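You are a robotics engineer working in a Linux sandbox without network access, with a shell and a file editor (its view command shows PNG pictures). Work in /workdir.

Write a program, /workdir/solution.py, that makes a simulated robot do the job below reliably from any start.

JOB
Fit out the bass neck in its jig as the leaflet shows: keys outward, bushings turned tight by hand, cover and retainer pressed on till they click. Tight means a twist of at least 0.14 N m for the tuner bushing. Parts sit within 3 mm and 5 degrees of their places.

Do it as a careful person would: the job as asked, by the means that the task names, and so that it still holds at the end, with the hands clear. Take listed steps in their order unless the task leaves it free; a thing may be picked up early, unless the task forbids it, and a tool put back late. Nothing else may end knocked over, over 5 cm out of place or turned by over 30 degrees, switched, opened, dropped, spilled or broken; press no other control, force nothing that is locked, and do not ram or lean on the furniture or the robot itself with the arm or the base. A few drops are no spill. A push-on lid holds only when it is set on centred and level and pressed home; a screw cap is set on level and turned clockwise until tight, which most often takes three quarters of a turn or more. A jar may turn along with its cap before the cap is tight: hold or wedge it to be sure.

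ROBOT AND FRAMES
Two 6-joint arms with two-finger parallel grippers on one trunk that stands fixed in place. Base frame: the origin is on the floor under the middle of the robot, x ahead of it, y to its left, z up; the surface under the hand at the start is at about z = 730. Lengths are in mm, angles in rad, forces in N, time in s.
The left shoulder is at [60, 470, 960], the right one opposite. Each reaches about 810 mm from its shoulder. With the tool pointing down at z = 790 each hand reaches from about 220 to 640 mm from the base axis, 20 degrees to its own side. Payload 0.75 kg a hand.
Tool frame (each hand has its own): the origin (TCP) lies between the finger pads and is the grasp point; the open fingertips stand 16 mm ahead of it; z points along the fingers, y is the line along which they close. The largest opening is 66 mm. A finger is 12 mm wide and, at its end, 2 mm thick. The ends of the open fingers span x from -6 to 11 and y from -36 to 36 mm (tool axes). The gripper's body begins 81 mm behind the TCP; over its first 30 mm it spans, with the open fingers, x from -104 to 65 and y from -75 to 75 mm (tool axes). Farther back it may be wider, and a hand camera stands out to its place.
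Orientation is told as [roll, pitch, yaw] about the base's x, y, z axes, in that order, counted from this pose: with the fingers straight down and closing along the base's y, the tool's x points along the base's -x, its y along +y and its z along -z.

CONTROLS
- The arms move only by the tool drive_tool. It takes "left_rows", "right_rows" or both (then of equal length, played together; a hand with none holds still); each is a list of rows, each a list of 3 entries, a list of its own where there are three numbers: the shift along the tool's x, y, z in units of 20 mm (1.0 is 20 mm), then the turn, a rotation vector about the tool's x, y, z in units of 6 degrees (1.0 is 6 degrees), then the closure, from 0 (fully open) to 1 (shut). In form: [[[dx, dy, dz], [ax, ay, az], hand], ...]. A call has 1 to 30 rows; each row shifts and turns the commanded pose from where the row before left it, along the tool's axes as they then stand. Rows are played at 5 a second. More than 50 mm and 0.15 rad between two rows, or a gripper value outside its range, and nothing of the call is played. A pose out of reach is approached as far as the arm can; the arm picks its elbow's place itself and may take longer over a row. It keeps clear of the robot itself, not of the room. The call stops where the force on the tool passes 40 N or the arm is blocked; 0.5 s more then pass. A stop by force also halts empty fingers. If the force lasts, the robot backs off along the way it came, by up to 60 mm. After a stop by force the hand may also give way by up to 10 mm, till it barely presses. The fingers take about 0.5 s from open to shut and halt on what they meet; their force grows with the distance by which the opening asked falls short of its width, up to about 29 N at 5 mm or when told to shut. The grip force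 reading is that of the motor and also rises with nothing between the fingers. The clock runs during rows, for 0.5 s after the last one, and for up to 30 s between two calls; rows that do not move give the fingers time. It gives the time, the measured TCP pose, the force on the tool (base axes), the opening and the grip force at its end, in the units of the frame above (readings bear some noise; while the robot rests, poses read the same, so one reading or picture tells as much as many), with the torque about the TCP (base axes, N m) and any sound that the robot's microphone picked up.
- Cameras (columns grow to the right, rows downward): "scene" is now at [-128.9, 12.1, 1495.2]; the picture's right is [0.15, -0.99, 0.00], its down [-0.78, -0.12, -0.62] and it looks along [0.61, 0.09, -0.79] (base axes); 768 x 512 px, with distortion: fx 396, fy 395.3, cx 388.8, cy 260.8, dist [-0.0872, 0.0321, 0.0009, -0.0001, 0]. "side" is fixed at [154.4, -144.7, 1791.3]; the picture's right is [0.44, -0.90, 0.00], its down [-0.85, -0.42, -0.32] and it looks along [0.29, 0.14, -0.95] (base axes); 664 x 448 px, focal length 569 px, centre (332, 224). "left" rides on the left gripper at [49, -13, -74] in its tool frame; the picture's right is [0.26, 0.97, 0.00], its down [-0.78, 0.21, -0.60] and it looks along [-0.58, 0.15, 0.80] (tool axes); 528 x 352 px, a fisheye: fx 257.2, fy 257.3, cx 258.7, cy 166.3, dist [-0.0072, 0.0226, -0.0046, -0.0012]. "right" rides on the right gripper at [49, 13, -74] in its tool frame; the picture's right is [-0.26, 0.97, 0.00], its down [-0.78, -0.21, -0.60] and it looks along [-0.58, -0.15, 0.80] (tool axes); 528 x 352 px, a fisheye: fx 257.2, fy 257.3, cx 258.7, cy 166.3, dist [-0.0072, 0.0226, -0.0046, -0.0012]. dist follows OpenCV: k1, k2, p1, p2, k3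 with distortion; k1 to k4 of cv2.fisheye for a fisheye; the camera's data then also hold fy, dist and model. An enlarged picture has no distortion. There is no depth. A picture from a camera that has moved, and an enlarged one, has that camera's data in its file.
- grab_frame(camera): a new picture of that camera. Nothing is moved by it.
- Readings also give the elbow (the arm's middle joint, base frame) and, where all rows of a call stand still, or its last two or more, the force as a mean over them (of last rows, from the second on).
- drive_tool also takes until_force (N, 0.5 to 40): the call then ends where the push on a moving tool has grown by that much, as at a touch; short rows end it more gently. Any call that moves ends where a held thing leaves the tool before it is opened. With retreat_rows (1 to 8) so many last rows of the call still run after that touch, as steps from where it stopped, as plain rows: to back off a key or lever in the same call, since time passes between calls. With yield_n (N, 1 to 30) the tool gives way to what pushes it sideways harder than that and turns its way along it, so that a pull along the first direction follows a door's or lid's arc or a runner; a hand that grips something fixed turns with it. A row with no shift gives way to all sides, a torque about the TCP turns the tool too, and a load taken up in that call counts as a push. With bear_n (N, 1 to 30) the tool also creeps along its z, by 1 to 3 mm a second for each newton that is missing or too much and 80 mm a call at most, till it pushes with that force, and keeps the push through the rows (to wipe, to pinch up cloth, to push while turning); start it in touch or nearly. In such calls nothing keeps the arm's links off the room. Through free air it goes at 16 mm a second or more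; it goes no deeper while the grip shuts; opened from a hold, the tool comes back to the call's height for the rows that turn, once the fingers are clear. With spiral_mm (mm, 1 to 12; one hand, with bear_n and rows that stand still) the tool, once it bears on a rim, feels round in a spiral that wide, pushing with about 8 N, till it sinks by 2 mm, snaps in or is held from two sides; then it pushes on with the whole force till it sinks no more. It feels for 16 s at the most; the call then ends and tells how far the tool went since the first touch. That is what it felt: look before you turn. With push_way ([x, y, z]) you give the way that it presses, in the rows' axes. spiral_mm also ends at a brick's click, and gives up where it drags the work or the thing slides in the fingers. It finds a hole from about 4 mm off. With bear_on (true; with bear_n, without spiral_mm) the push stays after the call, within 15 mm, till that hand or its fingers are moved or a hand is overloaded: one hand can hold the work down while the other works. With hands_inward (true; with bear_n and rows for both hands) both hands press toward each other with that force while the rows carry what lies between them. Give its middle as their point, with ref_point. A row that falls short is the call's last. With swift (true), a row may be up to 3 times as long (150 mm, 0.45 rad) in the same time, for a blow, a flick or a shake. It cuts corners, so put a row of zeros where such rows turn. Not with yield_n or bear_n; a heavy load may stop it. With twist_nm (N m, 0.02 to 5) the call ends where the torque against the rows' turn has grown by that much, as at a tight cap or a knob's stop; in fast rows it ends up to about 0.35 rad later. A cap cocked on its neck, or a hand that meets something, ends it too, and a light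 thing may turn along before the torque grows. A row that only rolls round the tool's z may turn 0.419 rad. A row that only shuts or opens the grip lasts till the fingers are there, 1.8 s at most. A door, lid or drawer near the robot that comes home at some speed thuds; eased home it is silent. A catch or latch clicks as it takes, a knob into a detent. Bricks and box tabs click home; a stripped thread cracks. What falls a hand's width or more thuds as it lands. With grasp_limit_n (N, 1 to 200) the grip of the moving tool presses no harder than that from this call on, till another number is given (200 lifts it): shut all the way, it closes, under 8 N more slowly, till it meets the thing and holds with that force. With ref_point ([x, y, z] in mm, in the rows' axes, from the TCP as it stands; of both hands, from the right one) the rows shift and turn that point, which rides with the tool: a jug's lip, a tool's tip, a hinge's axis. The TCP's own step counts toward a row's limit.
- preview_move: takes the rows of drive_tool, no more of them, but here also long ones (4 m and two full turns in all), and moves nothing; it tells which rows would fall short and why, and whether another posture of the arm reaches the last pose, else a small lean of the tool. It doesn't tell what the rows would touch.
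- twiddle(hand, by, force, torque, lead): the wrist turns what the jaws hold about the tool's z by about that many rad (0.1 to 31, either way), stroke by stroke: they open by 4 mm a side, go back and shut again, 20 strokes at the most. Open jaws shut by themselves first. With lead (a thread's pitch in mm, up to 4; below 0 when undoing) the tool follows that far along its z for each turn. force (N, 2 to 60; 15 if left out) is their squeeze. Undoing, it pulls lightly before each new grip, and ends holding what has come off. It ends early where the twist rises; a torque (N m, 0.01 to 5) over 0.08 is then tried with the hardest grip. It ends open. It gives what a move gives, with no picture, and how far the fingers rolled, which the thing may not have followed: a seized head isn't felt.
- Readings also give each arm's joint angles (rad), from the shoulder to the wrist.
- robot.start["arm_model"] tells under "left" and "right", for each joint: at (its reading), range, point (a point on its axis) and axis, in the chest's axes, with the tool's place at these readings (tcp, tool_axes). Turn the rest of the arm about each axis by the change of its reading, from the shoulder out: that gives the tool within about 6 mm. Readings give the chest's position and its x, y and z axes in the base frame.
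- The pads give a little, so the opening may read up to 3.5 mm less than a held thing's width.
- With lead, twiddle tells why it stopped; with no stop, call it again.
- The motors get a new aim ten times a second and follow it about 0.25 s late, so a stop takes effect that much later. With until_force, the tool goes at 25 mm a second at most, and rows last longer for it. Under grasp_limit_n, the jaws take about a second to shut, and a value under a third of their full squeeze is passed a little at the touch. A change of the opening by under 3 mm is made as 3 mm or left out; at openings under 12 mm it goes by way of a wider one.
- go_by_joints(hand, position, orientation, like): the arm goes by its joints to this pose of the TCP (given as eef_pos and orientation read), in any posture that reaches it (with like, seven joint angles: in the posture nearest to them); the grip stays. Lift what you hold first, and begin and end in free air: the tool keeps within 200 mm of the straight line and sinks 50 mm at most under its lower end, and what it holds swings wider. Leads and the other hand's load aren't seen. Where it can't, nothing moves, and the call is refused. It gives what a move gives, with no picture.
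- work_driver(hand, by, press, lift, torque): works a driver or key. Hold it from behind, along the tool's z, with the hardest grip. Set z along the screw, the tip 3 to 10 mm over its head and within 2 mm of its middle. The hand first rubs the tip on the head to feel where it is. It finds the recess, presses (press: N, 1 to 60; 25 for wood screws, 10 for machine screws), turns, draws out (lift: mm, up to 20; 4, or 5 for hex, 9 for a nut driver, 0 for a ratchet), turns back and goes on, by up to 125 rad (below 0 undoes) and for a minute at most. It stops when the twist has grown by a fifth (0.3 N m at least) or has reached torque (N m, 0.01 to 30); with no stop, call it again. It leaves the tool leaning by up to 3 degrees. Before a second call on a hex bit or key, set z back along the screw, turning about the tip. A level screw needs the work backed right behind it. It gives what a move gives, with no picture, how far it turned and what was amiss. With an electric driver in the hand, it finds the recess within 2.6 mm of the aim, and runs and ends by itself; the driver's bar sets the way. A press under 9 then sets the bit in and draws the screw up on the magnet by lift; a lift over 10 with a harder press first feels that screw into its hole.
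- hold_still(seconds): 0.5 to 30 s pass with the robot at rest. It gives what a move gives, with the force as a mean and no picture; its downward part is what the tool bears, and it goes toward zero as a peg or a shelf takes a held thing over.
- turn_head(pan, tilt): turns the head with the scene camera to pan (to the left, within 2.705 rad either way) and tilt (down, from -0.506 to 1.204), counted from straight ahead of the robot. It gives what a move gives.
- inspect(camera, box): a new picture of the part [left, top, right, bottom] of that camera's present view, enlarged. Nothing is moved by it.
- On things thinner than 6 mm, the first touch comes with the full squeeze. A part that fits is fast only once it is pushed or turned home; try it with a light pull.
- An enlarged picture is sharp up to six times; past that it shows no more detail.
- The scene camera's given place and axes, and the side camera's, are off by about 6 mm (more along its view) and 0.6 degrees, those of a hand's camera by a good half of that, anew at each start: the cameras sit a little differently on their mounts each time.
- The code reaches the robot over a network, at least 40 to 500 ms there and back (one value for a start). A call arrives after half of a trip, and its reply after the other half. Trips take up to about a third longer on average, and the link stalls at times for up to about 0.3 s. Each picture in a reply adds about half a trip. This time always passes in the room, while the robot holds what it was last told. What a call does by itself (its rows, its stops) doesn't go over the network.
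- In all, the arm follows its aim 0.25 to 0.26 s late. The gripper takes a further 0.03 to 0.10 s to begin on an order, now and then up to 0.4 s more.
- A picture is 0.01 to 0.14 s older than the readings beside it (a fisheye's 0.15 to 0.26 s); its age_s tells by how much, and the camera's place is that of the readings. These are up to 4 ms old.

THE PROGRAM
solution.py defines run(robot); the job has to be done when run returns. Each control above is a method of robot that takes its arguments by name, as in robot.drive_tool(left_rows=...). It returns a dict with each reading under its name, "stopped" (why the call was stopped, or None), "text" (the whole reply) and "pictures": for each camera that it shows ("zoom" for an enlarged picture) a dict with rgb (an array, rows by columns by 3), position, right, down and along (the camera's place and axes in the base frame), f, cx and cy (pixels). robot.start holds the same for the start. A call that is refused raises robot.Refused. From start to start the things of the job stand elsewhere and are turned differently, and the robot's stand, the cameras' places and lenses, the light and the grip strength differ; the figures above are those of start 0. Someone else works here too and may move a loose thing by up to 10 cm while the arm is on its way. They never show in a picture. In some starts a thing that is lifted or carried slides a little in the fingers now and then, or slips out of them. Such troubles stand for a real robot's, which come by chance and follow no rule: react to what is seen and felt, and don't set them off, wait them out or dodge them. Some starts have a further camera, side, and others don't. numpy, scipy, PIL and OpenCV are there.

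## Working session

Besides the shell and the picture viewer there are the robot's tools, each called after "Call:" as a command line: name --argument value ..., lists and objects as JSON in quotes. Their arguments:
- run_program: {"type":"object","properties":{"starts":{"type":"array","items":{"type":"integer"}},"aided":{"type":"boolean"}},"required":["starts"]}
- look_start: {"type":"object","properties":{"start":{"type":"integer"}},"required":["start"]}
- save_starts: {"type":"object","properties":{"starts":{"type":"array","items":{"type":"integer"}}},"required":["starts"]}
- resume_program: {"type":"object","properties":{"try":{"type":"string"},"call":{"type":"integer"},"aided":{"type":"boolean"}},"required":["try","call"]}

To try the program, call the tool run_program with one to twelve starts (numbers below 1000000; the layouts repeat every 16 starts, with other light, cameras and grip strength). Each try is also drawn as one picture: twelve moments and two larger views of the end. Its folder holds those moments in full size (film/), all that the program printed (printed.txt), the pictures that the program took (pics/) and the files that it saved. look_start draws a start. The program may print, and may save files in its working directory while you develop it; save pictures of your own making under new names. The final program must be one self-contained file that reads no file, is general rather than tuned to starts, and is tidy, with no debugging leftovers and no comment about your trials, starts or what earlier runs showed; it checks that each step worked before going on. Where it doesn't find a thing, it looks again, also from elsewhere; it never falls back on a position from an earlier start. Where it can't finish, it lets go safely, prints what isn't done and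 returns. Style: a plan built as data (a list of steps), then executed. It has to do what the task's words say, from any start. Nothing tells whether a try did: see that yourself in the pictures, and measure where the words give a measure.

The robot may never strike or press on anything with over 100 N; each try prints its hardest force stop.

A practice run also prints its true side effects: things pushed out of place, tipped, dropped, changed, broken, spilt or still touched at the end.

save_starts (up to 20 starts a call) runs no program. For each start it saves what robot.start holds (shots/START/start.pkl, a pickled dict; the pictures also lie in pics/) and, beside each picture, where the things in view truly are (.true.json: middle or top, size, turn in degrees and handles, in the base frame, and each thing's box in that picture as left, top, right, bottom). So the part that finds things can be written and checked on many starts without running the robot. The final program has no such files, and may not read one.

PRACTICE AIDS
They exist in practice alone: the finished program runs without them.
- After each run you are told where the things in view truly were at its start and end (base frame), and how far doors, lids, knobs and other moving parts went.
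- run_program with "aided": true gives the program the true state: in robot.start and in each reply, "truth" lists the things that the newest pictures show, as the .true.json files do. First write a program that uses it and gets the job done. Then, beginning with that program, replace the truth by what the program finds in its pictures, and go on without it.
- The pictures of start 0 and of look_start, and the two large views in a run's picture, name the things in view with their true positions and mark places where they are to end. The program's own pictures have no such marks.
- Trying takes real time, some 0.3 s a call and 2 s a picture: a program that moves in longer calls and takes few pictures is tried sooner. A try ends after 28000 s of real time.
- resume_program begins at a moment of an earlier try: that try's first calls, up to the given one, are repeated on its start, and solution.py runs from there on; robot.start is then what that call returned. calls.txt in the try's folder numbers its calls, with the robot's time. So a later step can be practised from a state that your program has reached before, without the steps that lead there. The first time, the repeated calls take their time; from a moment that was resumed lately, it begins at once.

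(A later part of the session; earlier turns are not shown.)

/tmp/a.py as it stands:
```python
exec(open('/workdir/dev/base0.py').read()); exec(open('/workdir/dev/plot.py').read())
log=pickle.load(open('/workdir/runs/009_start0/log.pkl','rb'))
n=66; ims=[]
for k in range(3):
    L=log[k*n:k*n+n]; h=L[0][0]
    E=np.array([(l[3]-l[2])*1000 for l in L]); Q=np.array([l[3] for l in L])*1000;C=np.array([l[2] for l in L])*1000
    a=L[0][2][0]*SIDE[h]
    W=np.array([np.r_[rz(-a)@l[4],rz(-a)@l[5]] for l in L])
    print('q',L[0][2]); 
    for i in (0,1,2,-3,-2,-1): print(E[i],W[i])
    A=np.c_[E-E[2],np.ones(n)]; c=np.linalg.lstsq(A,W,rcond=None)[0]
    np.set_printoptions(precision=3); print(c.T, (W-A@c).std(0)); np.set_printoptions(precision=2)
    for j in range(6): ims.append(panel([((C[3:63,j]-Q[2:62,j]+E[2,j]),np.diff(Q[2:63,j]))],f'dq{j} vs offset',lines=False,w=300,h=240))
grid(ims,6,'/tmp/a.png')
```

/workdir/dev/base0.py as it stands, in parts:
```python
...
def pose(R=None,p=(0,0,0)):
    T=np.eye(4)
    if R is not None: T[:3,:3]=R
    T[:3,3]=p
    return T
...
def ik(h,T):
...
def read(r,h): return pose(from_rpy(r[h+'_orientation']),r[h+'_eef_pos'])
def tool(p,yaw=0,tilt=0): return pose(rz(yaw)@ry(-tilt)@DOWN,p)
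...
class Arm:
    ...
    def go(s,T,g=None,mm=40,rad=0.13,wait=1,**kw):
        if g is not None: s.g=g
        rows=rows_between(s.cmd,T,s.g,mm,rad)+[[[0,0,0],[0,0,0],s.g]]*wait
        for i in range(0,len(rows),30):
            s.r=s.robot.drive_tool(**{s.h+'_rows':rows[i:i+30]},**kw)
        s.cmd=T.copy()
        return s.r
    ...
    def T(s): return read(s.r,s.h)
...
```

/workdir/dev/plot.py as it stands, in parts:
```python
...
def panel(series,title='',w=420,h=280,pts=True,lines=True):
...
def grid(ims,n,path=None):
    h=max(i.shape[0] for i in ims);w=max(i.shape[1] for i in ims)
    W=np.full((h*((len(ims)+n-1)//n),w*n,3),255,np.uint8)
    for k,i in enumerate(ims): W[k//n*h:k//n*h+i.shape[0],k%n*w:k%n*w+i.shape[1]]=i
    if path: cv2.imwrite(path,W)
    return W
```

Call:
run_program --starts '[0]' --aided true

```text
start 0: the program ran to its end; ended at 589 s after 204 calls; force stops 0; side effects: none; picture: runs/009_start0/film.png
truly, at the start (base frame, mm): bass neck middle [394.0, 95.0, 753.0], turned -90.0 degrees; bass tuner middle [655.0, 357.0, 766.0], turned 12.0 degrees; tuner washer middle [466.0, 325.0, 749.0], turned -90.0 degrees; bass tuner middle [715.0, 378.0, 766.0], turned 179.0 degrees; tuner washer middle [466.0, 269.0, 749.0], turned -90.0 degrees; bass tuner middle [640.0, 266.0, 766.0], turned -90.0 degrees; tuner washer middle [466.0, 213.0, 749.0], turned -90.0 degrees; bass tuner middle [640.0, 204.0, 766.0], turned -90.0 degrees; tuner washer middle [466.0, 157.0, 749.0], turned -90.0 degrees; bass tuner middle [734.0, 161.0, 766.0], turned -28.0 degrees; tuner washer middle [466.0, 101.0, 749.0], turned -90.0 degrees; bone nut middle [413.0, -348.0, 744.0], turned -146.0 degrees; tuner bushing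 middle [484.0, -267.0, 748.0], turned 60.0 degrees; tuner bushing middle [523.0, -368.0, 748.0], turned -17.0 degrees; tuner bushing middle [578.0, -268.0, 748.0], turned 41.0 degrees; tuner bushing middle [605.0, -406.0, 738.0], turned -160.0 degrees
truly, at the end (base frame, mm): bass neck middle [394.0, 95.0, 753.0], turned -90.0 degrees; bass tuner middle [655.0, 357.0, 766.0], turned 12.0 degrees; tuner washer middle [466.0, 325.0, 749.0], turned -90.0 degrees; bass tuner middle [715.0, 378.0, 766.0], turned 179.0 degrees; tuner washer middle [466.0, 269.0, 749.0], turned -90.0 degrees; bass tuner middle [640.0, 266.0, 766.0], turned -90.0 degrees; tuner washer middle [466.0, 213.0, 749.0], turned -90.0 degrees; bass tuner middle [640.0, 204.0, 766.0], turned -90.0 degrees; tuner washer middle [466.0, 157.0, 749.0], turned -90.0 degrees; bass tuner middle [734.0, 161.0, 766.0], turned -28.0 degrees; tuner washer middle [466.0, 101.0, 749.0], turned -90.0 degrees; bone nut middle [413.0, -348.0, 744.0], turned -146.0 degrees; tuner bushing middle [484.0, -267.0, 748.0], turned 60.0 degrees; tuner bushing middle [523.0, -368.0, 748.0], turned -17.0 degrees; tuner bushing middle [578.0, -268.0, 748.0], turned 41.0 degrees; tuner bushing middle [605.0, -406.0, 738.0], turned -160.0 degrees
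3.230936050415039
2.7038190364837646
4.397257328033447
```

```bash
cd /workdir; python3 /tmp/a.py
```

```text
q [ 0.58  0.74  1.15 -0.01  1.05  0.03]
[-2.07 -6.11  4.19  8.05  0.75 -4.08] [-4.25  0.25  1.2   0.    0.04  0.  ]
[-2.46 -4.96  5.84  8.09 -4.05 -4.5 ] [-2.2   0.83  1.    0.02  0.03  0.01]
[-3.06 -2.74  4.57  8.29 -3.   -5.17] [-1.31  0.37 -0.2   0.    0.04  0.03]
[ 0.73 11.11 -0.12  8.22 -0.18 -3.32] [ 0.86 -0.32  0.8   0.03  0.05 -0.01]
[ 0.6  10.41 -1.84  8.22  1.24 -3.45] [ 0.08  0.31 -0.3   0.01  0.04  0.03]
[ 0.67  8.89 -0.48  8.15 -0.59 -3.36] [ 0.    0.    0.3   0.03 -0.02  0.03]
[[ 0.163  0.213 -0.544  0.217 -0.857  0.269 -2.354]
 [ 0.046  0.003 -0.005 -0.014 -0.035  0.061 -0.136]
 [ 0.041 -0.092 -0.076  0.047 -0.091  0.086  0.498]
 [ 0.001  0.    -0.001  0.003 -0.003 -0.001 -0.002]
 [ 0.008 -0.     0.003  0.006 -0.003  0.006 -0.005]
 [ 0.    -0.    -0.    -0.003  0.    -0.002  0.015]] [2.596 0.505 0.644 0.034 0.11  0.021]
q [ 0.32  0.03  2.31  0.    0.8  -1.18]
[ -2.84  -1.04   9.86  20.83  -4.11 -11.46] [ 1.77  0.57 -3.8  -0.04  0.04 -0.04]
[ -2.58  -3.48  10.71  19.24  -5.31 -10.07] [ 1.64 -0.44 -2.    0.04 -0.   -0.01]
[-2.37 -5.32 10.33 18.15 -4.94 -9.07] [ 1.87 -0.41 -0.7  -0.   -0.01 -0.01]
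[ -2.93  -2.79   4.23  20.16  -3.02 -12.99] [-0.03  0.54  0.2   0.07  0.05 -0.04]
[ -3.51  -3.46   4.19  19.11  -4.15 -12.83] [-0.79  0.16  0.2   0.    0.01  0.01]
[ -3.84  -2.95   3.05  19.1   -3.52 -13.14] [ 0.28 -0.41 -0.5  -0.02  0.01 -0.02]
[[-0.074  0.145 -0.311 -0.03  -0.157  0.042 -1.618]
 [ 0.072  0.004  0.009  0.057 -0.006 -0.004 -0.175]
 [ 0.051 -0.164 -0.112 -0.133 -0.049 -0.084 -0.669]
 [-0.001 -0.001 -0.001  0.003 -0.001  0.002  0.003]
 [ 0.002 -0.002  0.003 -0.017  0.013 -0.01   0.   ]
 [ 0.003  0.     0.001 -0.006  0.001 -0.004 -0.004]] [1.584 0.437 0.795 0.032 0.106 0.023]
q [ 0.34  0.84  1.05 -0.05  0.56  0.07]
[ -0.35  10.18 -20.27  11.41  16.71  -7.81] [-3.04  0.2   0.9  -0.01  0.11  0.01]
[ -0.29  11.66 -18.22  11.14  13.18  -7.47] [-2.02  0.03  0.8   0.03  0.03  0.01]
[ -0.2   14.49 -20.37  12.41  14.47  -9.21] [-1.68  0.26  0.6   0.    0.02 -0.03]
[ 0.91 11.4   7.63 10.43 -1.42 -2.26] [ 0.7  -0.18 -1.1  -0.02 -0.05  0.02]
[-0.19 10.62  4.38 13.63  0.5  -5.93] [-1.03 -0.68  0.    0.01 -0.06  0.01]
[-0.98 10.54  3.68 14.38 -0.73 -7.22] [-0.67  0.08 -0.1   0.03 -0.05 -0.02]
[[ 0.616  0.344 -0.294 -0.035 -0.643 -0.108  0.674]
 [-0.061  0.007  0.006 -0.048  0.016 -0.023  0.122]
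 [ 0.108 -0.095 -0.061  0.008 -0.021 -0.023  0.646]
 [-0.001  0.     0.001 -0.001  0.001 -0.002 -0.005]
 [ 0.036  0.002  0.001 -0.003  0.002 -0.009  0.032]
 [ 0.004 -0.     0.     0.001 -0.     0.     0.002]] [2.864 0.493 0.591 0.029 0.125 0.022]
```

View /tmp/a.png

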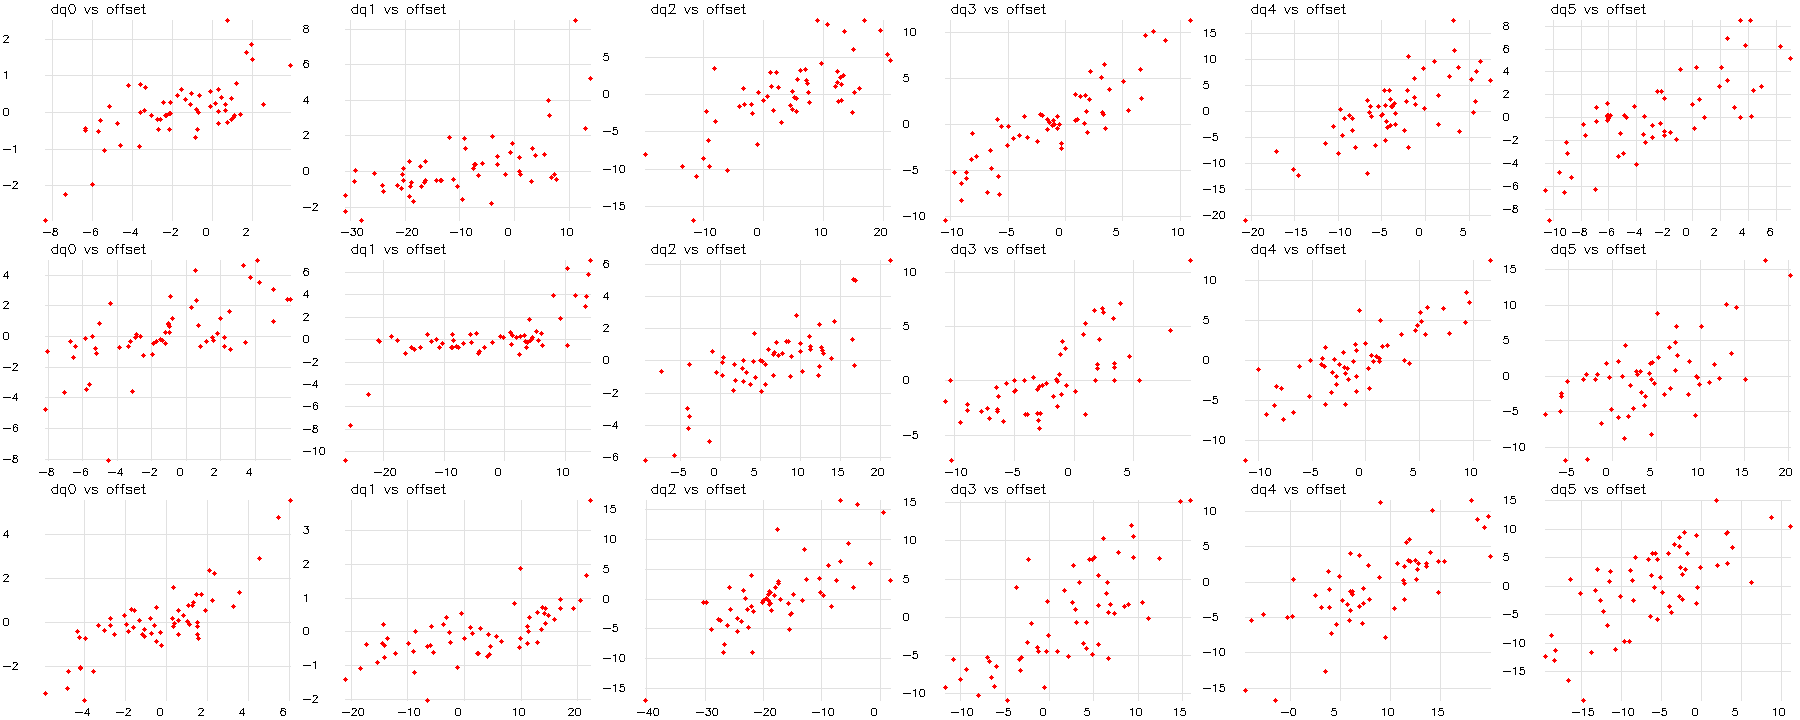

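```bash
cd /workdir
cat >> dev/base0.py <<'EOF'
class Cam:
    def __init__(s,p,T=None):
        s.T=pose(np.array([p['right'],p['down'],p['along']]).T,p['position']) if T is None else T
        U,_,V=np.linalg.svd(s.T[:3,:3]); s.T[:3,:3]=U@V
        s.f=np.array([p['f'],p.get('fy',p['f'])]); s.c=np.array([p['cx'],p['cy']]); s.model=p.get('model'); s.k=np.array(p.get('dist',[0]*5)); s.rgb=p.get('rgb')
    def pix(s,C):
        if s.model=='fisheye':
            r=np.hypot(C[...,0],C[...,1])+1e-9; t=np.arctan2(r,C[...,2]); t2=t*t; k=s.k
            return C[...,:2]*(t*(1+t2*(k[0]+t2*(k[1]+t2*(k[2]+t2*k[3]))))/r)[...,None]*s.f+s.c
        u=C[...,:2]/C[...,2:]
        if s.model=='radial':
            k=s.k; x,y=u[...,0],u[...,1]; r2=x*x+y*y; g=1+r2*(k[0]+r2*(k[1]+r2*k[4]))
            u=np.stack([x*g+2*k[2]*x*y+k[3]*(r2+2*x*x),y*g+k[2]*(r2+2*y*y)+2*k[3]*x*y],-1)
        return u*s.f+s.c
    def project(s,P): return s.pix((np.asarray(P,float)-s.T[:3,3])@s.T[:3,:3])
    def ray(s,uv):
        u=(np.asarray(uv,float)-s.c)/s.f
        if s.model=='fisheye':
            d=np.linalg.norm(u,axis=-1,keepdims=True)+1e-12; t=d.copy(); k=s.k
            for _ in range(8): t2=t*t; t=d/(1+t2*(k[0]+t2*(k[1]+t2*(k[2]+t2*k[3]))))
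            C=np.concatenate([u/d*np.sin(t),np.cos(t)],-1)
        else:
            C=np.concatenate([u,np.ones_like(u[...,:1])],-1)
            if s.model=='radial':
                for _ in range(10): C[...,:2]-=(s.pix(C)-uv)/s.f
        C=C/np.linalg.norm(C,axis=-1,keepdims=True)
        return C@s.T[:3,:3].T
    def onz(s,uv,z):
        d=s.ray(uv); return s.T[:3,3]+d*((z-s.T[2,3])/d[...,2])[...,None]
    def ortho(s,x0,x1,y0,y1,z,k):
        X,Y=np.meshgrid(np.arange(x1,x0,-1/k),np.arange(y1,y0,-1/k),indexing='ij')
        uv=s.project(np.stack([X,Y,X*0+z],-1)).astype(np.float32)
        return cv2.remap(s.rgb,uv[...,0],uv[...,1],cv2.INTER_CUBIC)
def loadpic(f):
    import json
    p=json.load(open(f[:-4]+'.json')); p['rgb']=cv2.imread(f)[...,::-1].copy(); return p
EOF
cat > solution.py <<'EOF'
exec(open('/workdir/dev/base0.py').read())
def run(robot):
    log=[]
    n=[t for t in robot.start['truth'] if t['name']=='bass neck'][0]['centre']; n=np.array([n[0],n[1],740.])
    R=Arm(robot,'right'); L=Arm(robot,'left')
    def shot(tag,cam,box=None):
        t0=time.time()
        r=robot.grab_frame(camera=cam) if box is None else robot.inspect(camera=cam,box=[int(round(b)) for b in box])
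        p=list(r['pictures'].values())[0]
        log.append(dict(tag=tag,cam=cam,pic=p,r={k:v for k,v in r.items() if k!='pictures'})); print(len(log)-1,tag,cam,box,round(time.time()-t0,1),list(r)[:3])
        return Cam(p)
    def zoom(tag,cam,C,P,half):
        u=C.project(P); return shot(tag,cam,[u[0]-half*1.5,u[1]-half,u[0]+half*1.5,u[1]+half])
    L.go(tool([300,560,950])); R.go(tool([300,-600,950]))
    S=shot('scene','scene'); D=shot('side','side')
    for tag,P in (('plate',(142,-255,15)),('head',(0,-260,15)),('nutslot',(0,-150,25)),('mid',(60,0,10)),('cradle',(142,300,30)),('heel',(0,290,25)),('holders',(0,-420,5)),('pegs',(150,-420,5)),('tuners',(246,140,20))):
        zoom(tag,'scene',S,n+P,26); zoom(tag,'side',D,n+P,37)
    for tag,P,yaw,tilt in (('plate',(142,-255,90),0,0.15),('plate',(120,-275,80),1.2,0.1),('plate',(130,-235,80),-1.2,0.1),('head',(0,-260,90),0,0),('head',(0,-200,80),1.4,0),('head',(0,-170,70),0,0),('holders',(0,-420,60),0,0),('holders',(10,-480,50),0.3,0),('holders',(20,-370,50),1,0),('pegs',(70,-440,55),0,0)):
        R.go(tool(n+P,yaw,tilt),wait=5); shot(tag,'right'); shot(tag,'right',[259-130,166-130,259+130,166+43])
    R.go(tool([300,-600,950]))
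    for tag,P,yaw,tilt in (('tuner',(235,240,75),-0.4,0.3),('tuner',(235,240,75),0.5,0.3),('washer',(72,230,45),0,0),('cradle',(142,290,80),0,0),('heel',(0,290,70),0,0)):
        L.go(tool(n+P+(0,0,50),yaw,tilt));L.go(tool(n+P,yaw,tilt),wait=5); shot(tag,'left'); shot(tag,'left',[259-130,166-130,259+130,166+43])
    L.go(tool([300,560,950]))
    for g in (0,0.5,1):
        R.go(tool([330,-100,900]),g=g,wait=5); shot('finger','right'); shot('finger','right',[259-130,166-87,259+130,166+87]); zoom('finger','scene',S,R.T[:3,3]+(0,0,50),50)
    for g in (0,1):
        R.go(tool([330,-100,900],np.pi/2,0),g=g,wait=5); zoom('finger','scene',S,R.T[:3,3]+(0,0,50),50)
    pickle.dump(log,open('log.pkl','wb'))
EOF
```

```text
(no output)
```

Call:
run_program --starts '[5]' --aided true

```text
start 5: the program ran to its end; ended at 107 s after 90 calls; force stops 0; side effects: none; picture: runs/010_start5/film.png
truly, at the start (base frame, mm): bass neck middle [344.0, 45.0, 753.0], turned -90.0 degrees; bass tuner middle [626.0, 381.0, 766.0], turned 45.0 degrees; tuner washer middle [416.0, 275.0, 749.0], turned -90.0 degrees; bass tuner middle [590.0, 278.0, 766.0], turned -90.0 degrees; tuner washer middle [416.0, 219.0, 749.0], turned -90.0 degrees; bass tuner middle [590.0, 216.0, 766.0], turned -90.0 degrees; tuner washer middle [416.0, 163.0, 749.0], turned -90.0 degrees; bass tuner middle [590.0, 154.0, 766.0], turned -90.0 degrees; tuner washer middle [416.0, 107.0, 749.0], turned -90.0 degrees; bass tuner middle [590.0, 92.0, 766.0], turned -90.0 degrees; tuner washer middle [416.0, 51.0, 749.0], turned -90.0 degrees; bone nut middle [358.0, -315.0, 744.0], turned 92.0 degrees; tuner bushing middle [405.0, -327.0, 748.0], turned -4.0 degrees; tuner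 bushing middle [453.0, -403.0, 748.0], turned -90.0 degrees; tuner bushing middle [504.0, -376.0, 748.0], turned 120.0 degrees; tuner bushing middle [541.0, -403.0, 748.0], turned -90.0 degrees
truly, at the end (base frame, mm): bass neck middle [344.0, 45.0, 753.0], turned -90.0 degrees; bass tuner middle [626.0, 381.0, 766.0], turned 45.0 degrees; tuner washer middle [416.0, 275.0, 749.0], turned -90.0 degrees; bass tuner middle [590.0, 278.0, 766.0], turned -90.0 degrees; tuner washer middle [416.0, 219.0, 749.0], turned -90.0 degrees; bass tuner middle [590.0, 216.0, 766.0], turned -90.0 degrees; tuner washer middle [416.0, 163.0, 749.0], turned -90.0 degrees; bass tuner middle [590.0, 154.0, 766.0], turned -90.0 degrees; tuner washer middle [416.0, 107.0, 749.0], turned -90.0 degrees; bass tuner middle [590.0, 92.0, 766.0], turned -90.0 degrees; tuner washer middle [416.0, 51.0, 749.0], turned -90.0 degrees; bone nut middle [358.0, -315.0, 744.0], turned 92.0 degrees; tuner bushing middle [405.0, -327.0, 748.0], turned -4.0 degrees; tuner bushing middle [453.0, -403.0, 748.0], turned -90.0 degrees; tuner bushing middle [504.0, -376.0, 748.0], turned 120.0 degrees; tuner bushing middle [541.0, -403.0, 748.0], turned -90.0 degrees
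['stopped', 'text', 'taken']
39 pegs right [129, 36, 389, 209] 0.5 ['stopped', 'text', '1.68 times; it has an f, cx and cy of its own']
40 tuner left None 0.7 ['stopped', 'text', 'taken']
41 tuner left [129, 36, 389, 209] 0.6 ['stopped', 'text', '1.68 times; it has an f, cx and cy of its own']
42 tuner left None 0.6 ['stopped', 'text', 'taken']
43 tuner left [129, 36, 389, 209] 0.6 ['stopped', 'text', '1.68 times; it has an f, cx and cy of its own']
44 washer left None 0.9 ['stopped', 'text', 'taken']
45 washer left [129, 36, 389, 209] 0.7 ['stopped', 'text', '1.68 times; it has an f, cx and cy of its own']
46 cradle left None 0.7 ['stopped', 'text', 'taken']
47 cradle left [129, 36, 389, 209] 0.8 ['stopped', 'text', '1.68 times; it has an f, cx and cy of its own']
48 heel left None 0.7 ['stopped', 'text', 'taken']
49 heel left [129, 36, 389, 209] 0.7 ['stopped', 'text', '1.68 times; it has an f, cx and cy of its own']
50 finger right None 0.7 ['stopped', 'text', 'taken']
51 finger right [129, 79, 389, 253] 0.6 ['stopped', 'text', '1.77 times; it has an f, cx and cy of its own']
52 finger scene [np.float64(288.2164001160406), np.float64(250.91312247636722), np.float64(438.2164001160406), np.float64(350.9131224763672)] 0.7 ['stopped', 'text', '5.04 times; it has an f, cx and cy of its own']
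53 finger right None 0.6 ['stopped', 'text', 'taken']
54 finger right [129, 79, 389, 253] 0.6 ['stopped', 'text', '1.77 times; it has an f, cx and cy of its own']
55 finger scene [np.float64(288.38648660867415), np.float64(250.90237952769422), np.float64(438.38648660867415), np.float64(350.9023795276942)] 0.7 ['stopped', 'text', '5.04 times; it has an f, cx and cy of its own']
56 finger right None 1.0 ['stopped', 'text', 'taken']
57 finger right [129, 79, 389, 253] 0.6 ['stopped', 'text', '1.77 times; it has an f, cx and cy of its own']
58 finger scene [np.float64(288.1655082069567), np.float64(250.86303396191585), np.float64(438.1655082069567), np.float64(350.86303396191585)] 0.6 ['stopped', 'text', '5.04 times; it has an f, cx and cy of its own']
59 finger scene [np.float64(287.82039757822685), np.float64(250.4268007677232), np.float64(437.82039757822685), np.float64(350.4268007677232)] 0.9 ['stopped', 'text', '5.04 times; it has an f, cx and cy of its own']
60 finger scene [np.float64(287.9367818544198), np.float64(250.8008582864984), np.float64(437.9367818544198), np.float64(350.8008582864984)] 0.7 ['stopped', 'text', '5.04 times; it has an f, cx and cy of its own']
```

```bash
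cd /workdir; cat > /tmp/a.py <<'EOF'
exec(open('/workdir/dev/base0.py').read()); exec(open('/workdir/dev/plot.py').read())
log=pickle.load(open('/workdir/runs/010_start5/log.pkl','rb'))
def im(i):
    a=log[i]['pic']['rgb'][...,::-1].copy(); cv2.putText(a,str(i),(5,20),0,.7,(0,0,255),2); return a
grid([im(i) for i in (20,21,23,29,31,33,35,39,41)],3,'/tmp/a.png')
grid([im(i) for i in (43,45,47,50,54,57)],3,'/tmp/b.png')
grid([im(i) for i in (52,58,59,60)],2,'/tmp/c.png')
print([k for k in log[21]['r']], log[21]['pic'].keys())
EOF
python3 /tmp/a.py
```

```text
['stopped', 'text', '1.68 times; it has an f, cx and cy of its own', 'truth'] dict_keys(['position', 'right', 'down', 'along', 'f', 'cx', 'cy', 'age_s', 'rgb'])
```

View /tmp/a.png

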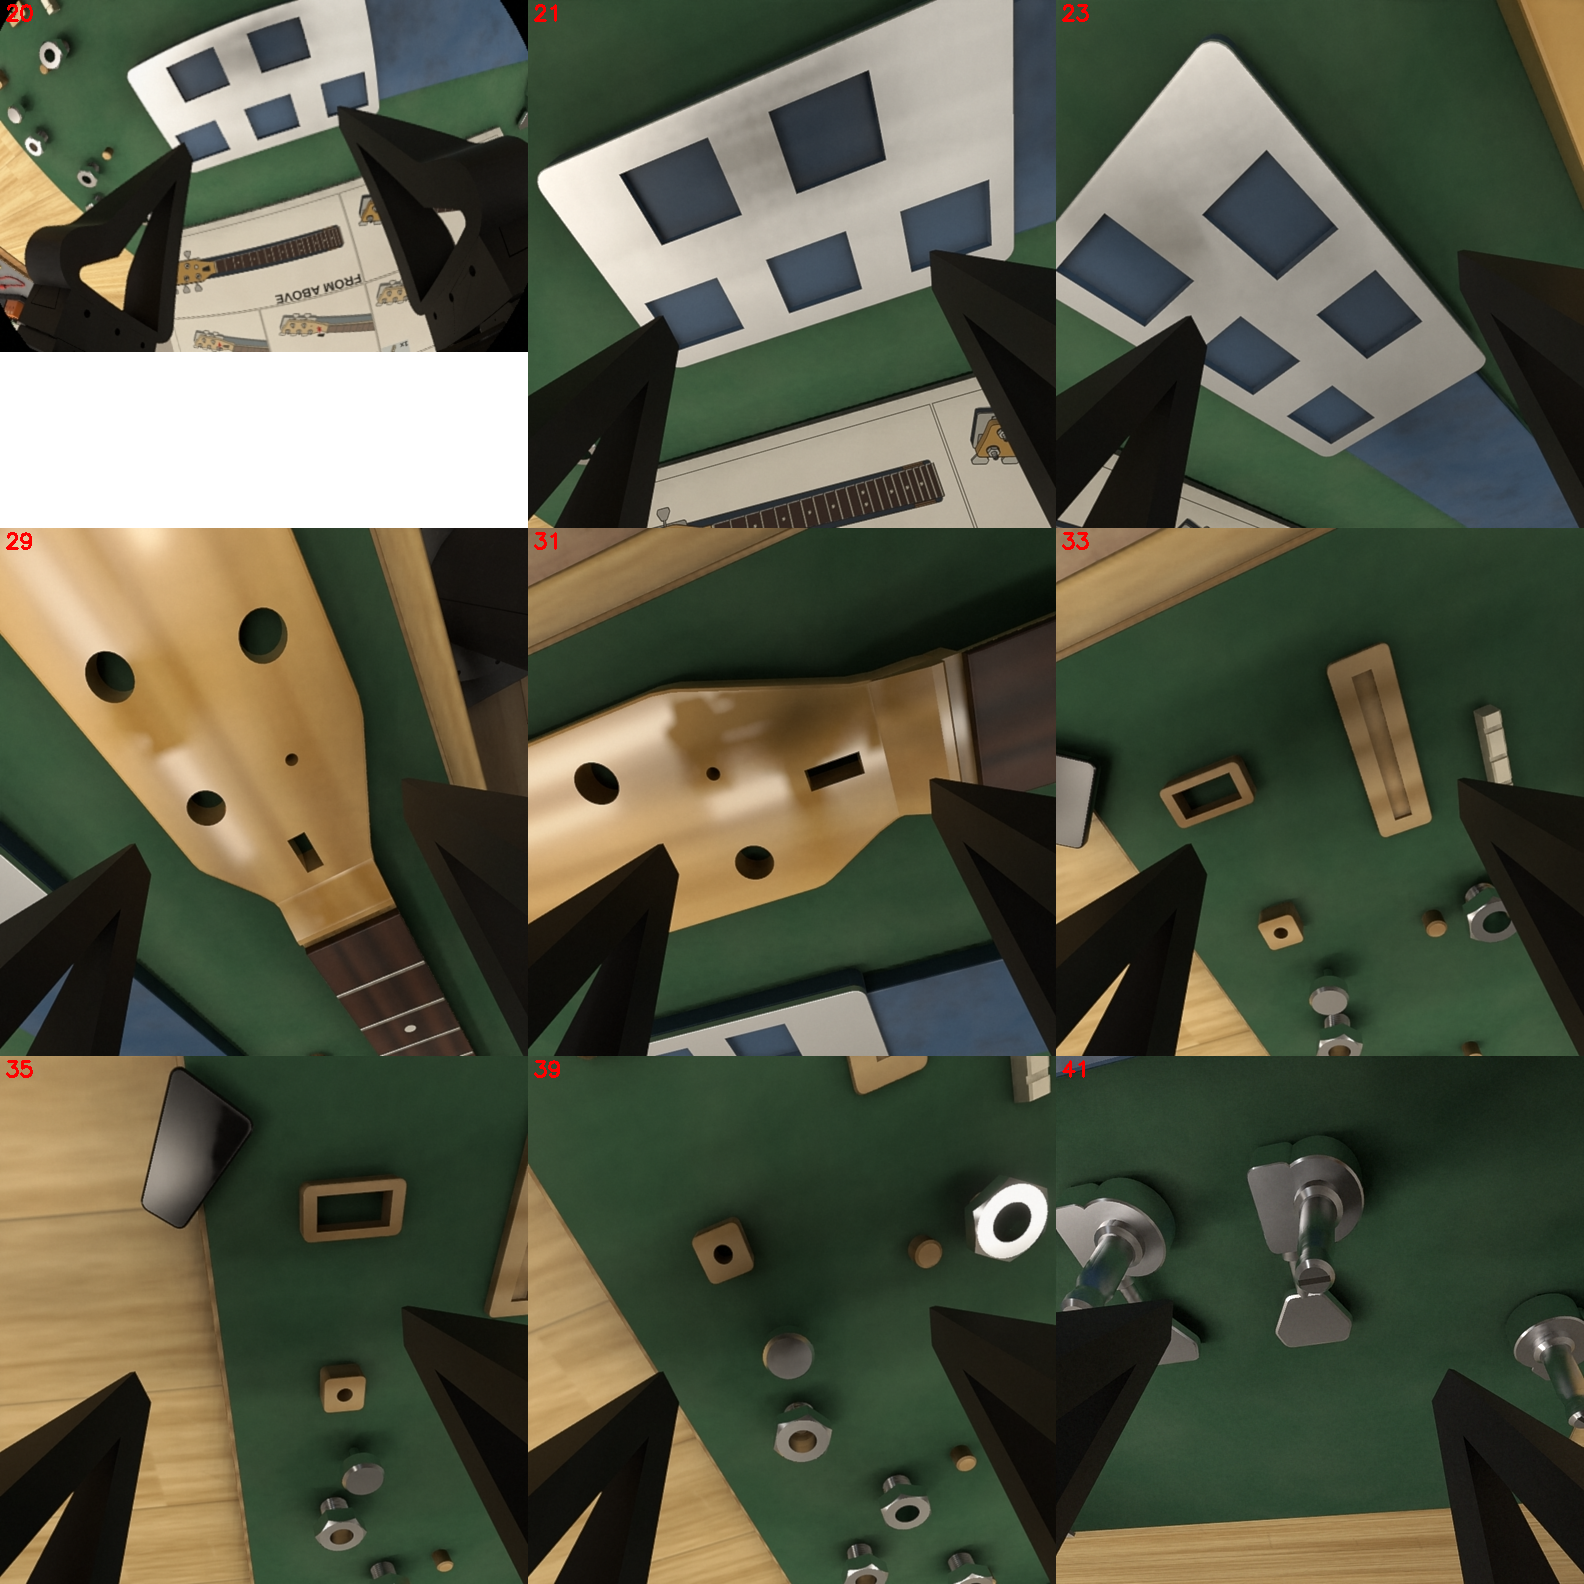

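View /tmp/b.png

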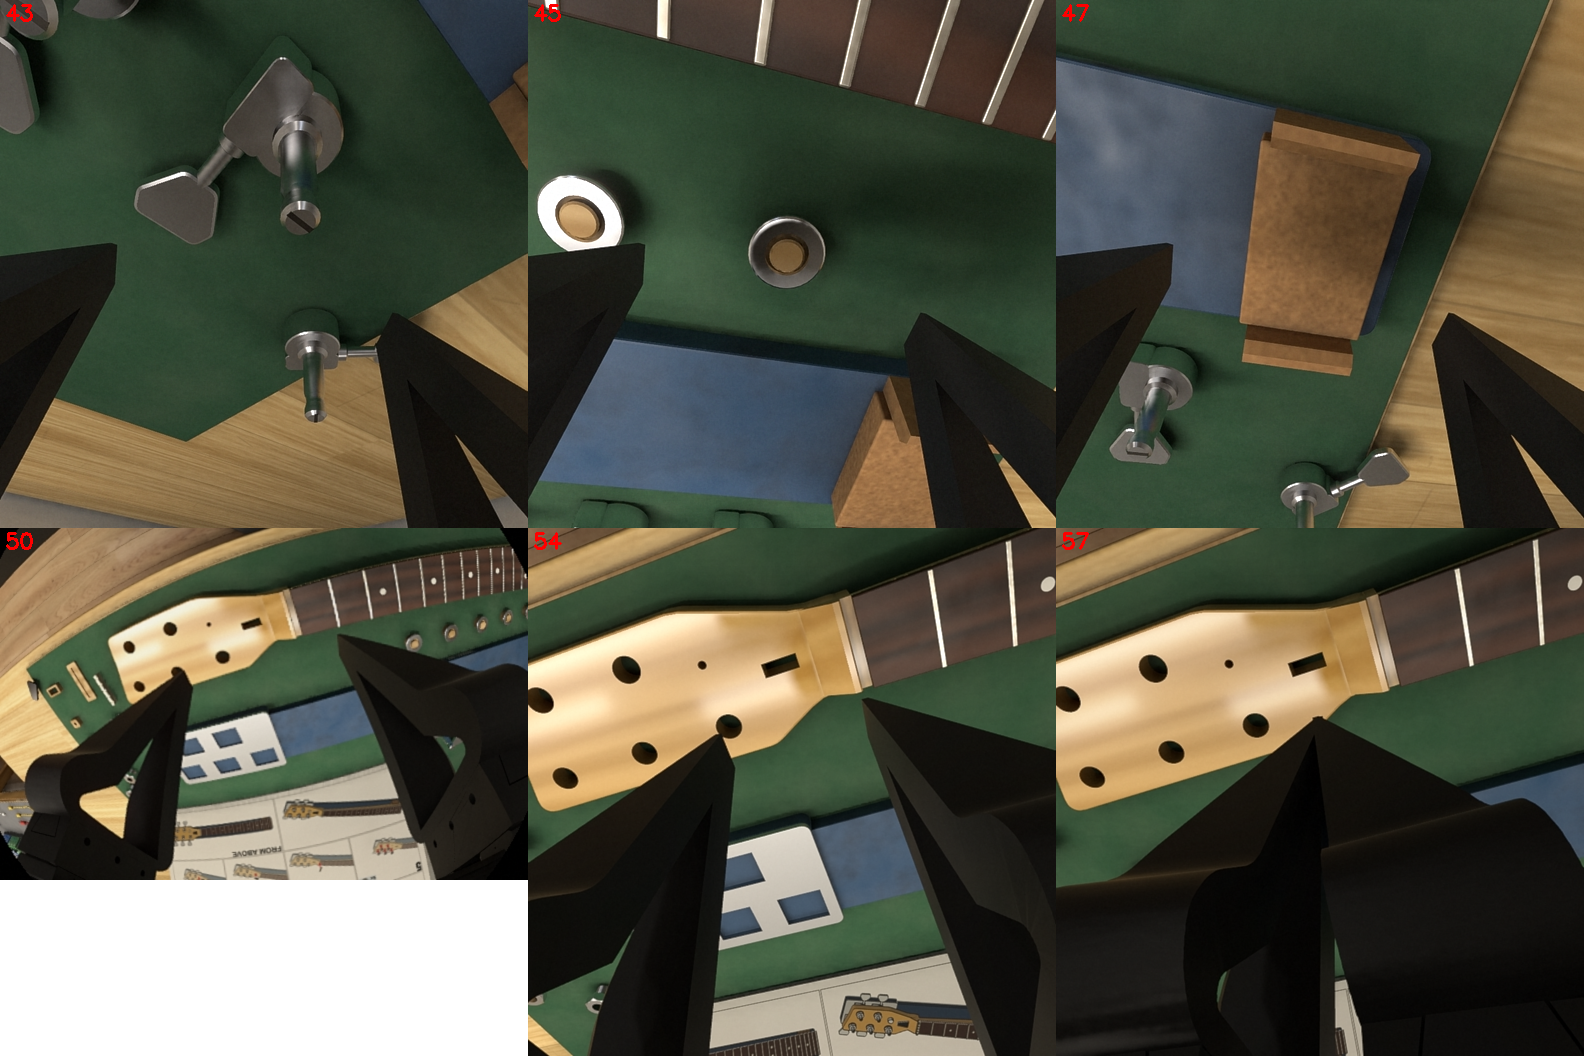

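View /tmp/c.png

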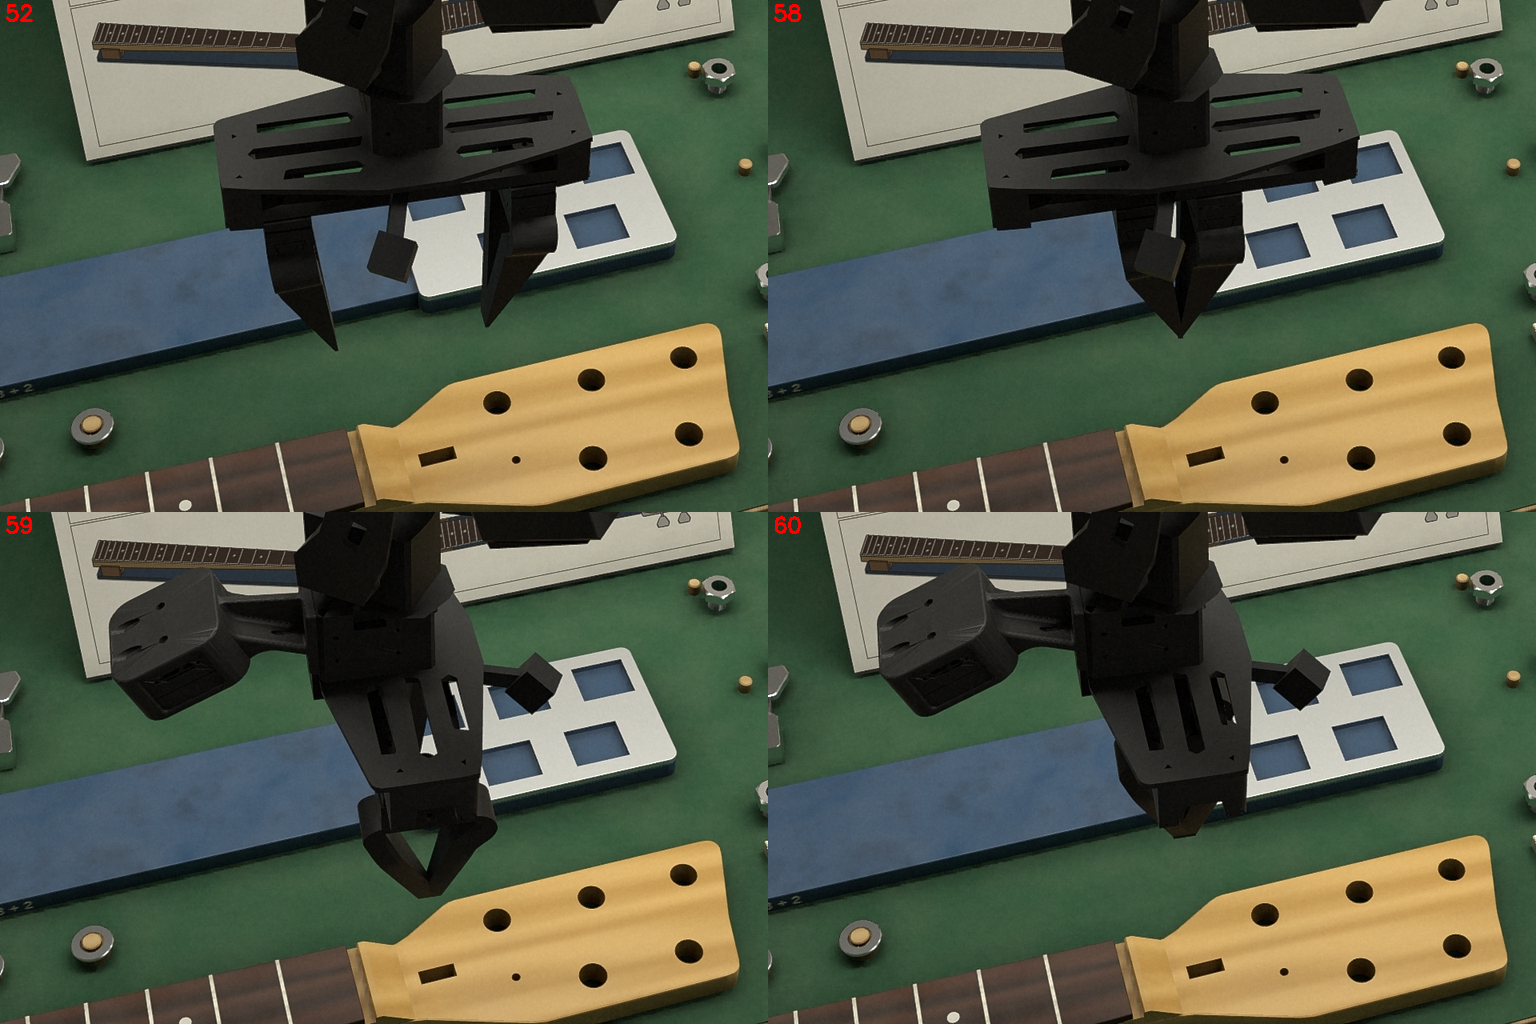

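```bash
cd /workdir
cat > /tmp/a.py <<'EOF'
exec(open('/workdir/dev/base0.py').read()); exec(open('/workdir/dev/plot.py').read())
log=pickle.load(open('/workdir/runs/010_start5/log.pkl','rb'))
n=np.array([344,45,740.])
def view(i,x0,x1,y0,y1,z,k):
    c=Cam(log[i]['pic']); c.T[:3,3]-=n
    a=c.ortho(x0,x1,y0,y1,z,k)[...,::-1].copy()
    for x in range(x0,x1+1,10): 
        r=int((x1-x)*k); cv2.line(a,(0,r),(8,r),(0,255,255)); cv2.putText(a,str(x),(10,r+4),0,.35,(0,255,255))
    for y in range(y0,y1+1,10):
        r=int((y1-y)*k); cv2.line(a,(r,0),(r,8),(0,255,255)); cv2.putText(a,str(y),(r-14,20),0,.33,(0,255,255))
    for x in range(x0,x1+1,10):
        for y in range(y0,y1+1,10): cv2.circle(a,(int((y1-y)*k),int((x1-x)*k)),1,(0,0,255),-1)
    return a
if __name__=='__main__':
    grid([view(3,90,200,-340,-180,14,5),view(5,-50,60,-340,-180,15,5),view(7,-50,60,-230,-70,26,5),view(19,200,310,70,230,15,5)],2,'/tmp/a.png')
EOF
cp /tmp/a.py dev/ortho.py; python3 /tmp/a.py
```

```text
(no output)
```

View /tmp/a.png

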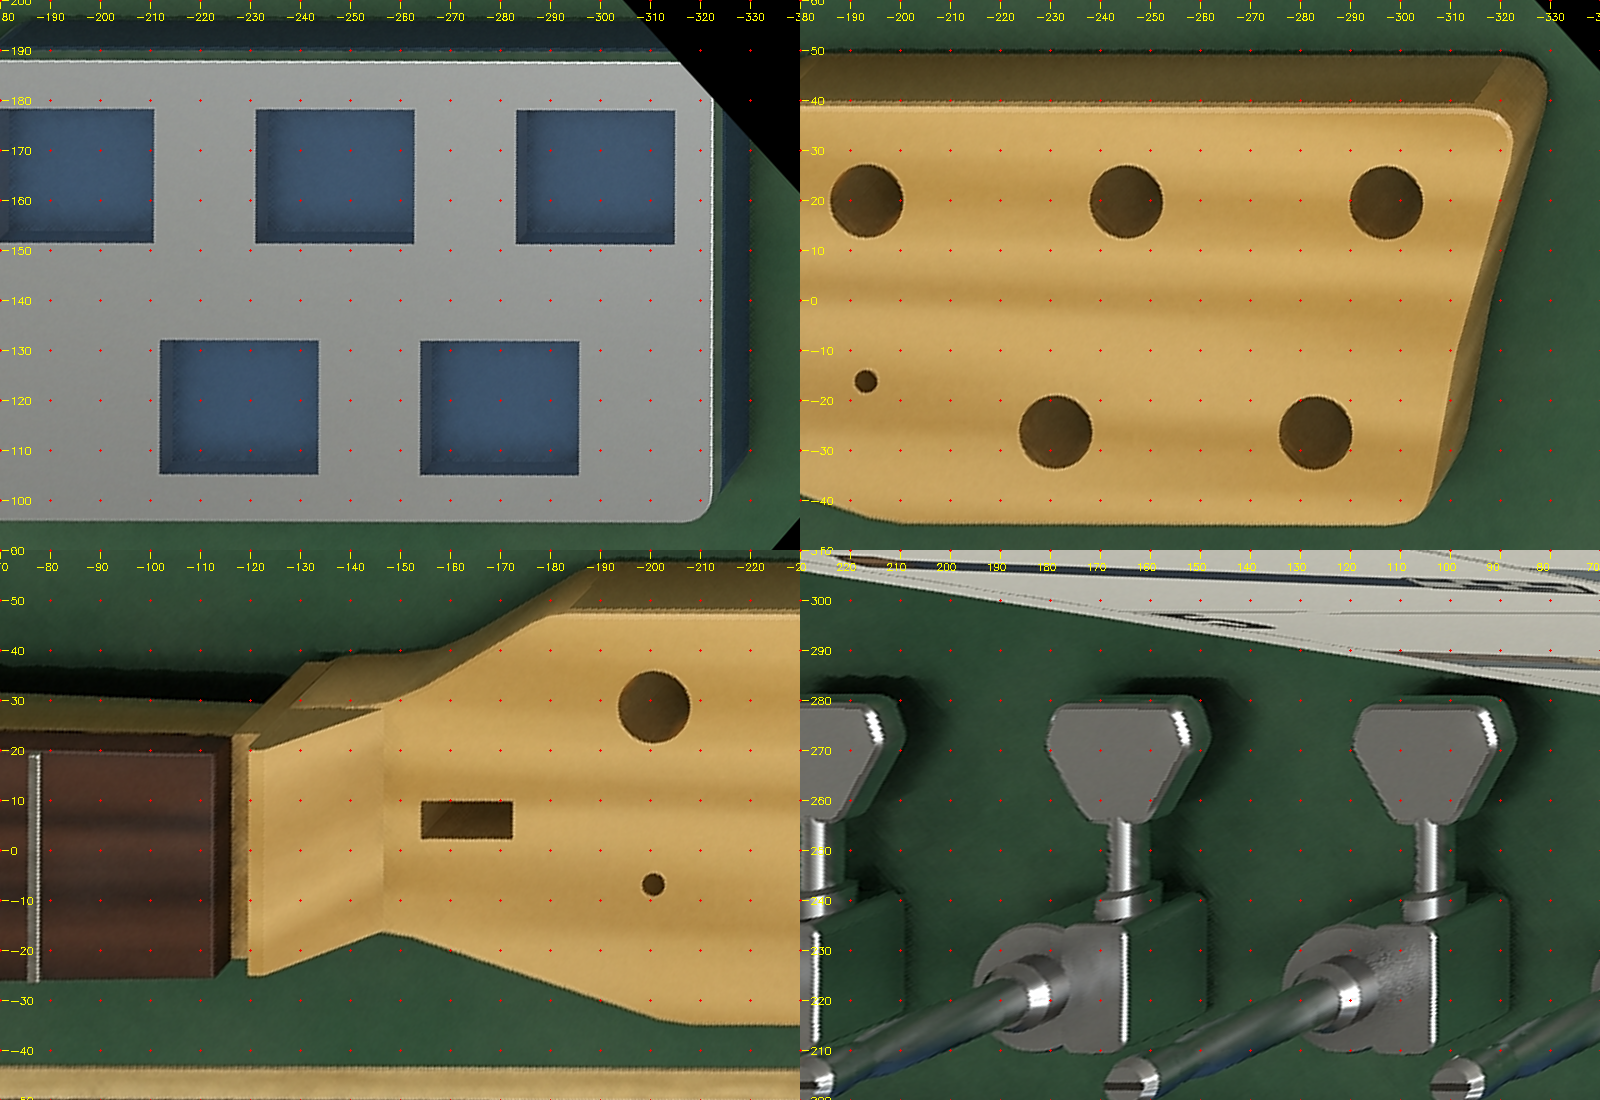

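```bash
cd /workdir; cat > /tmp/a.py <<'EOF'
exec(open('/workdir/dev/ortho.py').read().split("if __name__")[0])
grid([view(15,-90,80,-510,-340,5,4),view(14,-90,80,-510,-340,5,4),view(11,80,200,210,380,30,4),view(10,80,200,210,380,30,4),view(13,-60,60,210,380,26,4),view(12,-60,60,210,380,26,4)],2,'/tmp/a.png')
EOF
python3 /tmp/a.py
```

```text
(no output)
```

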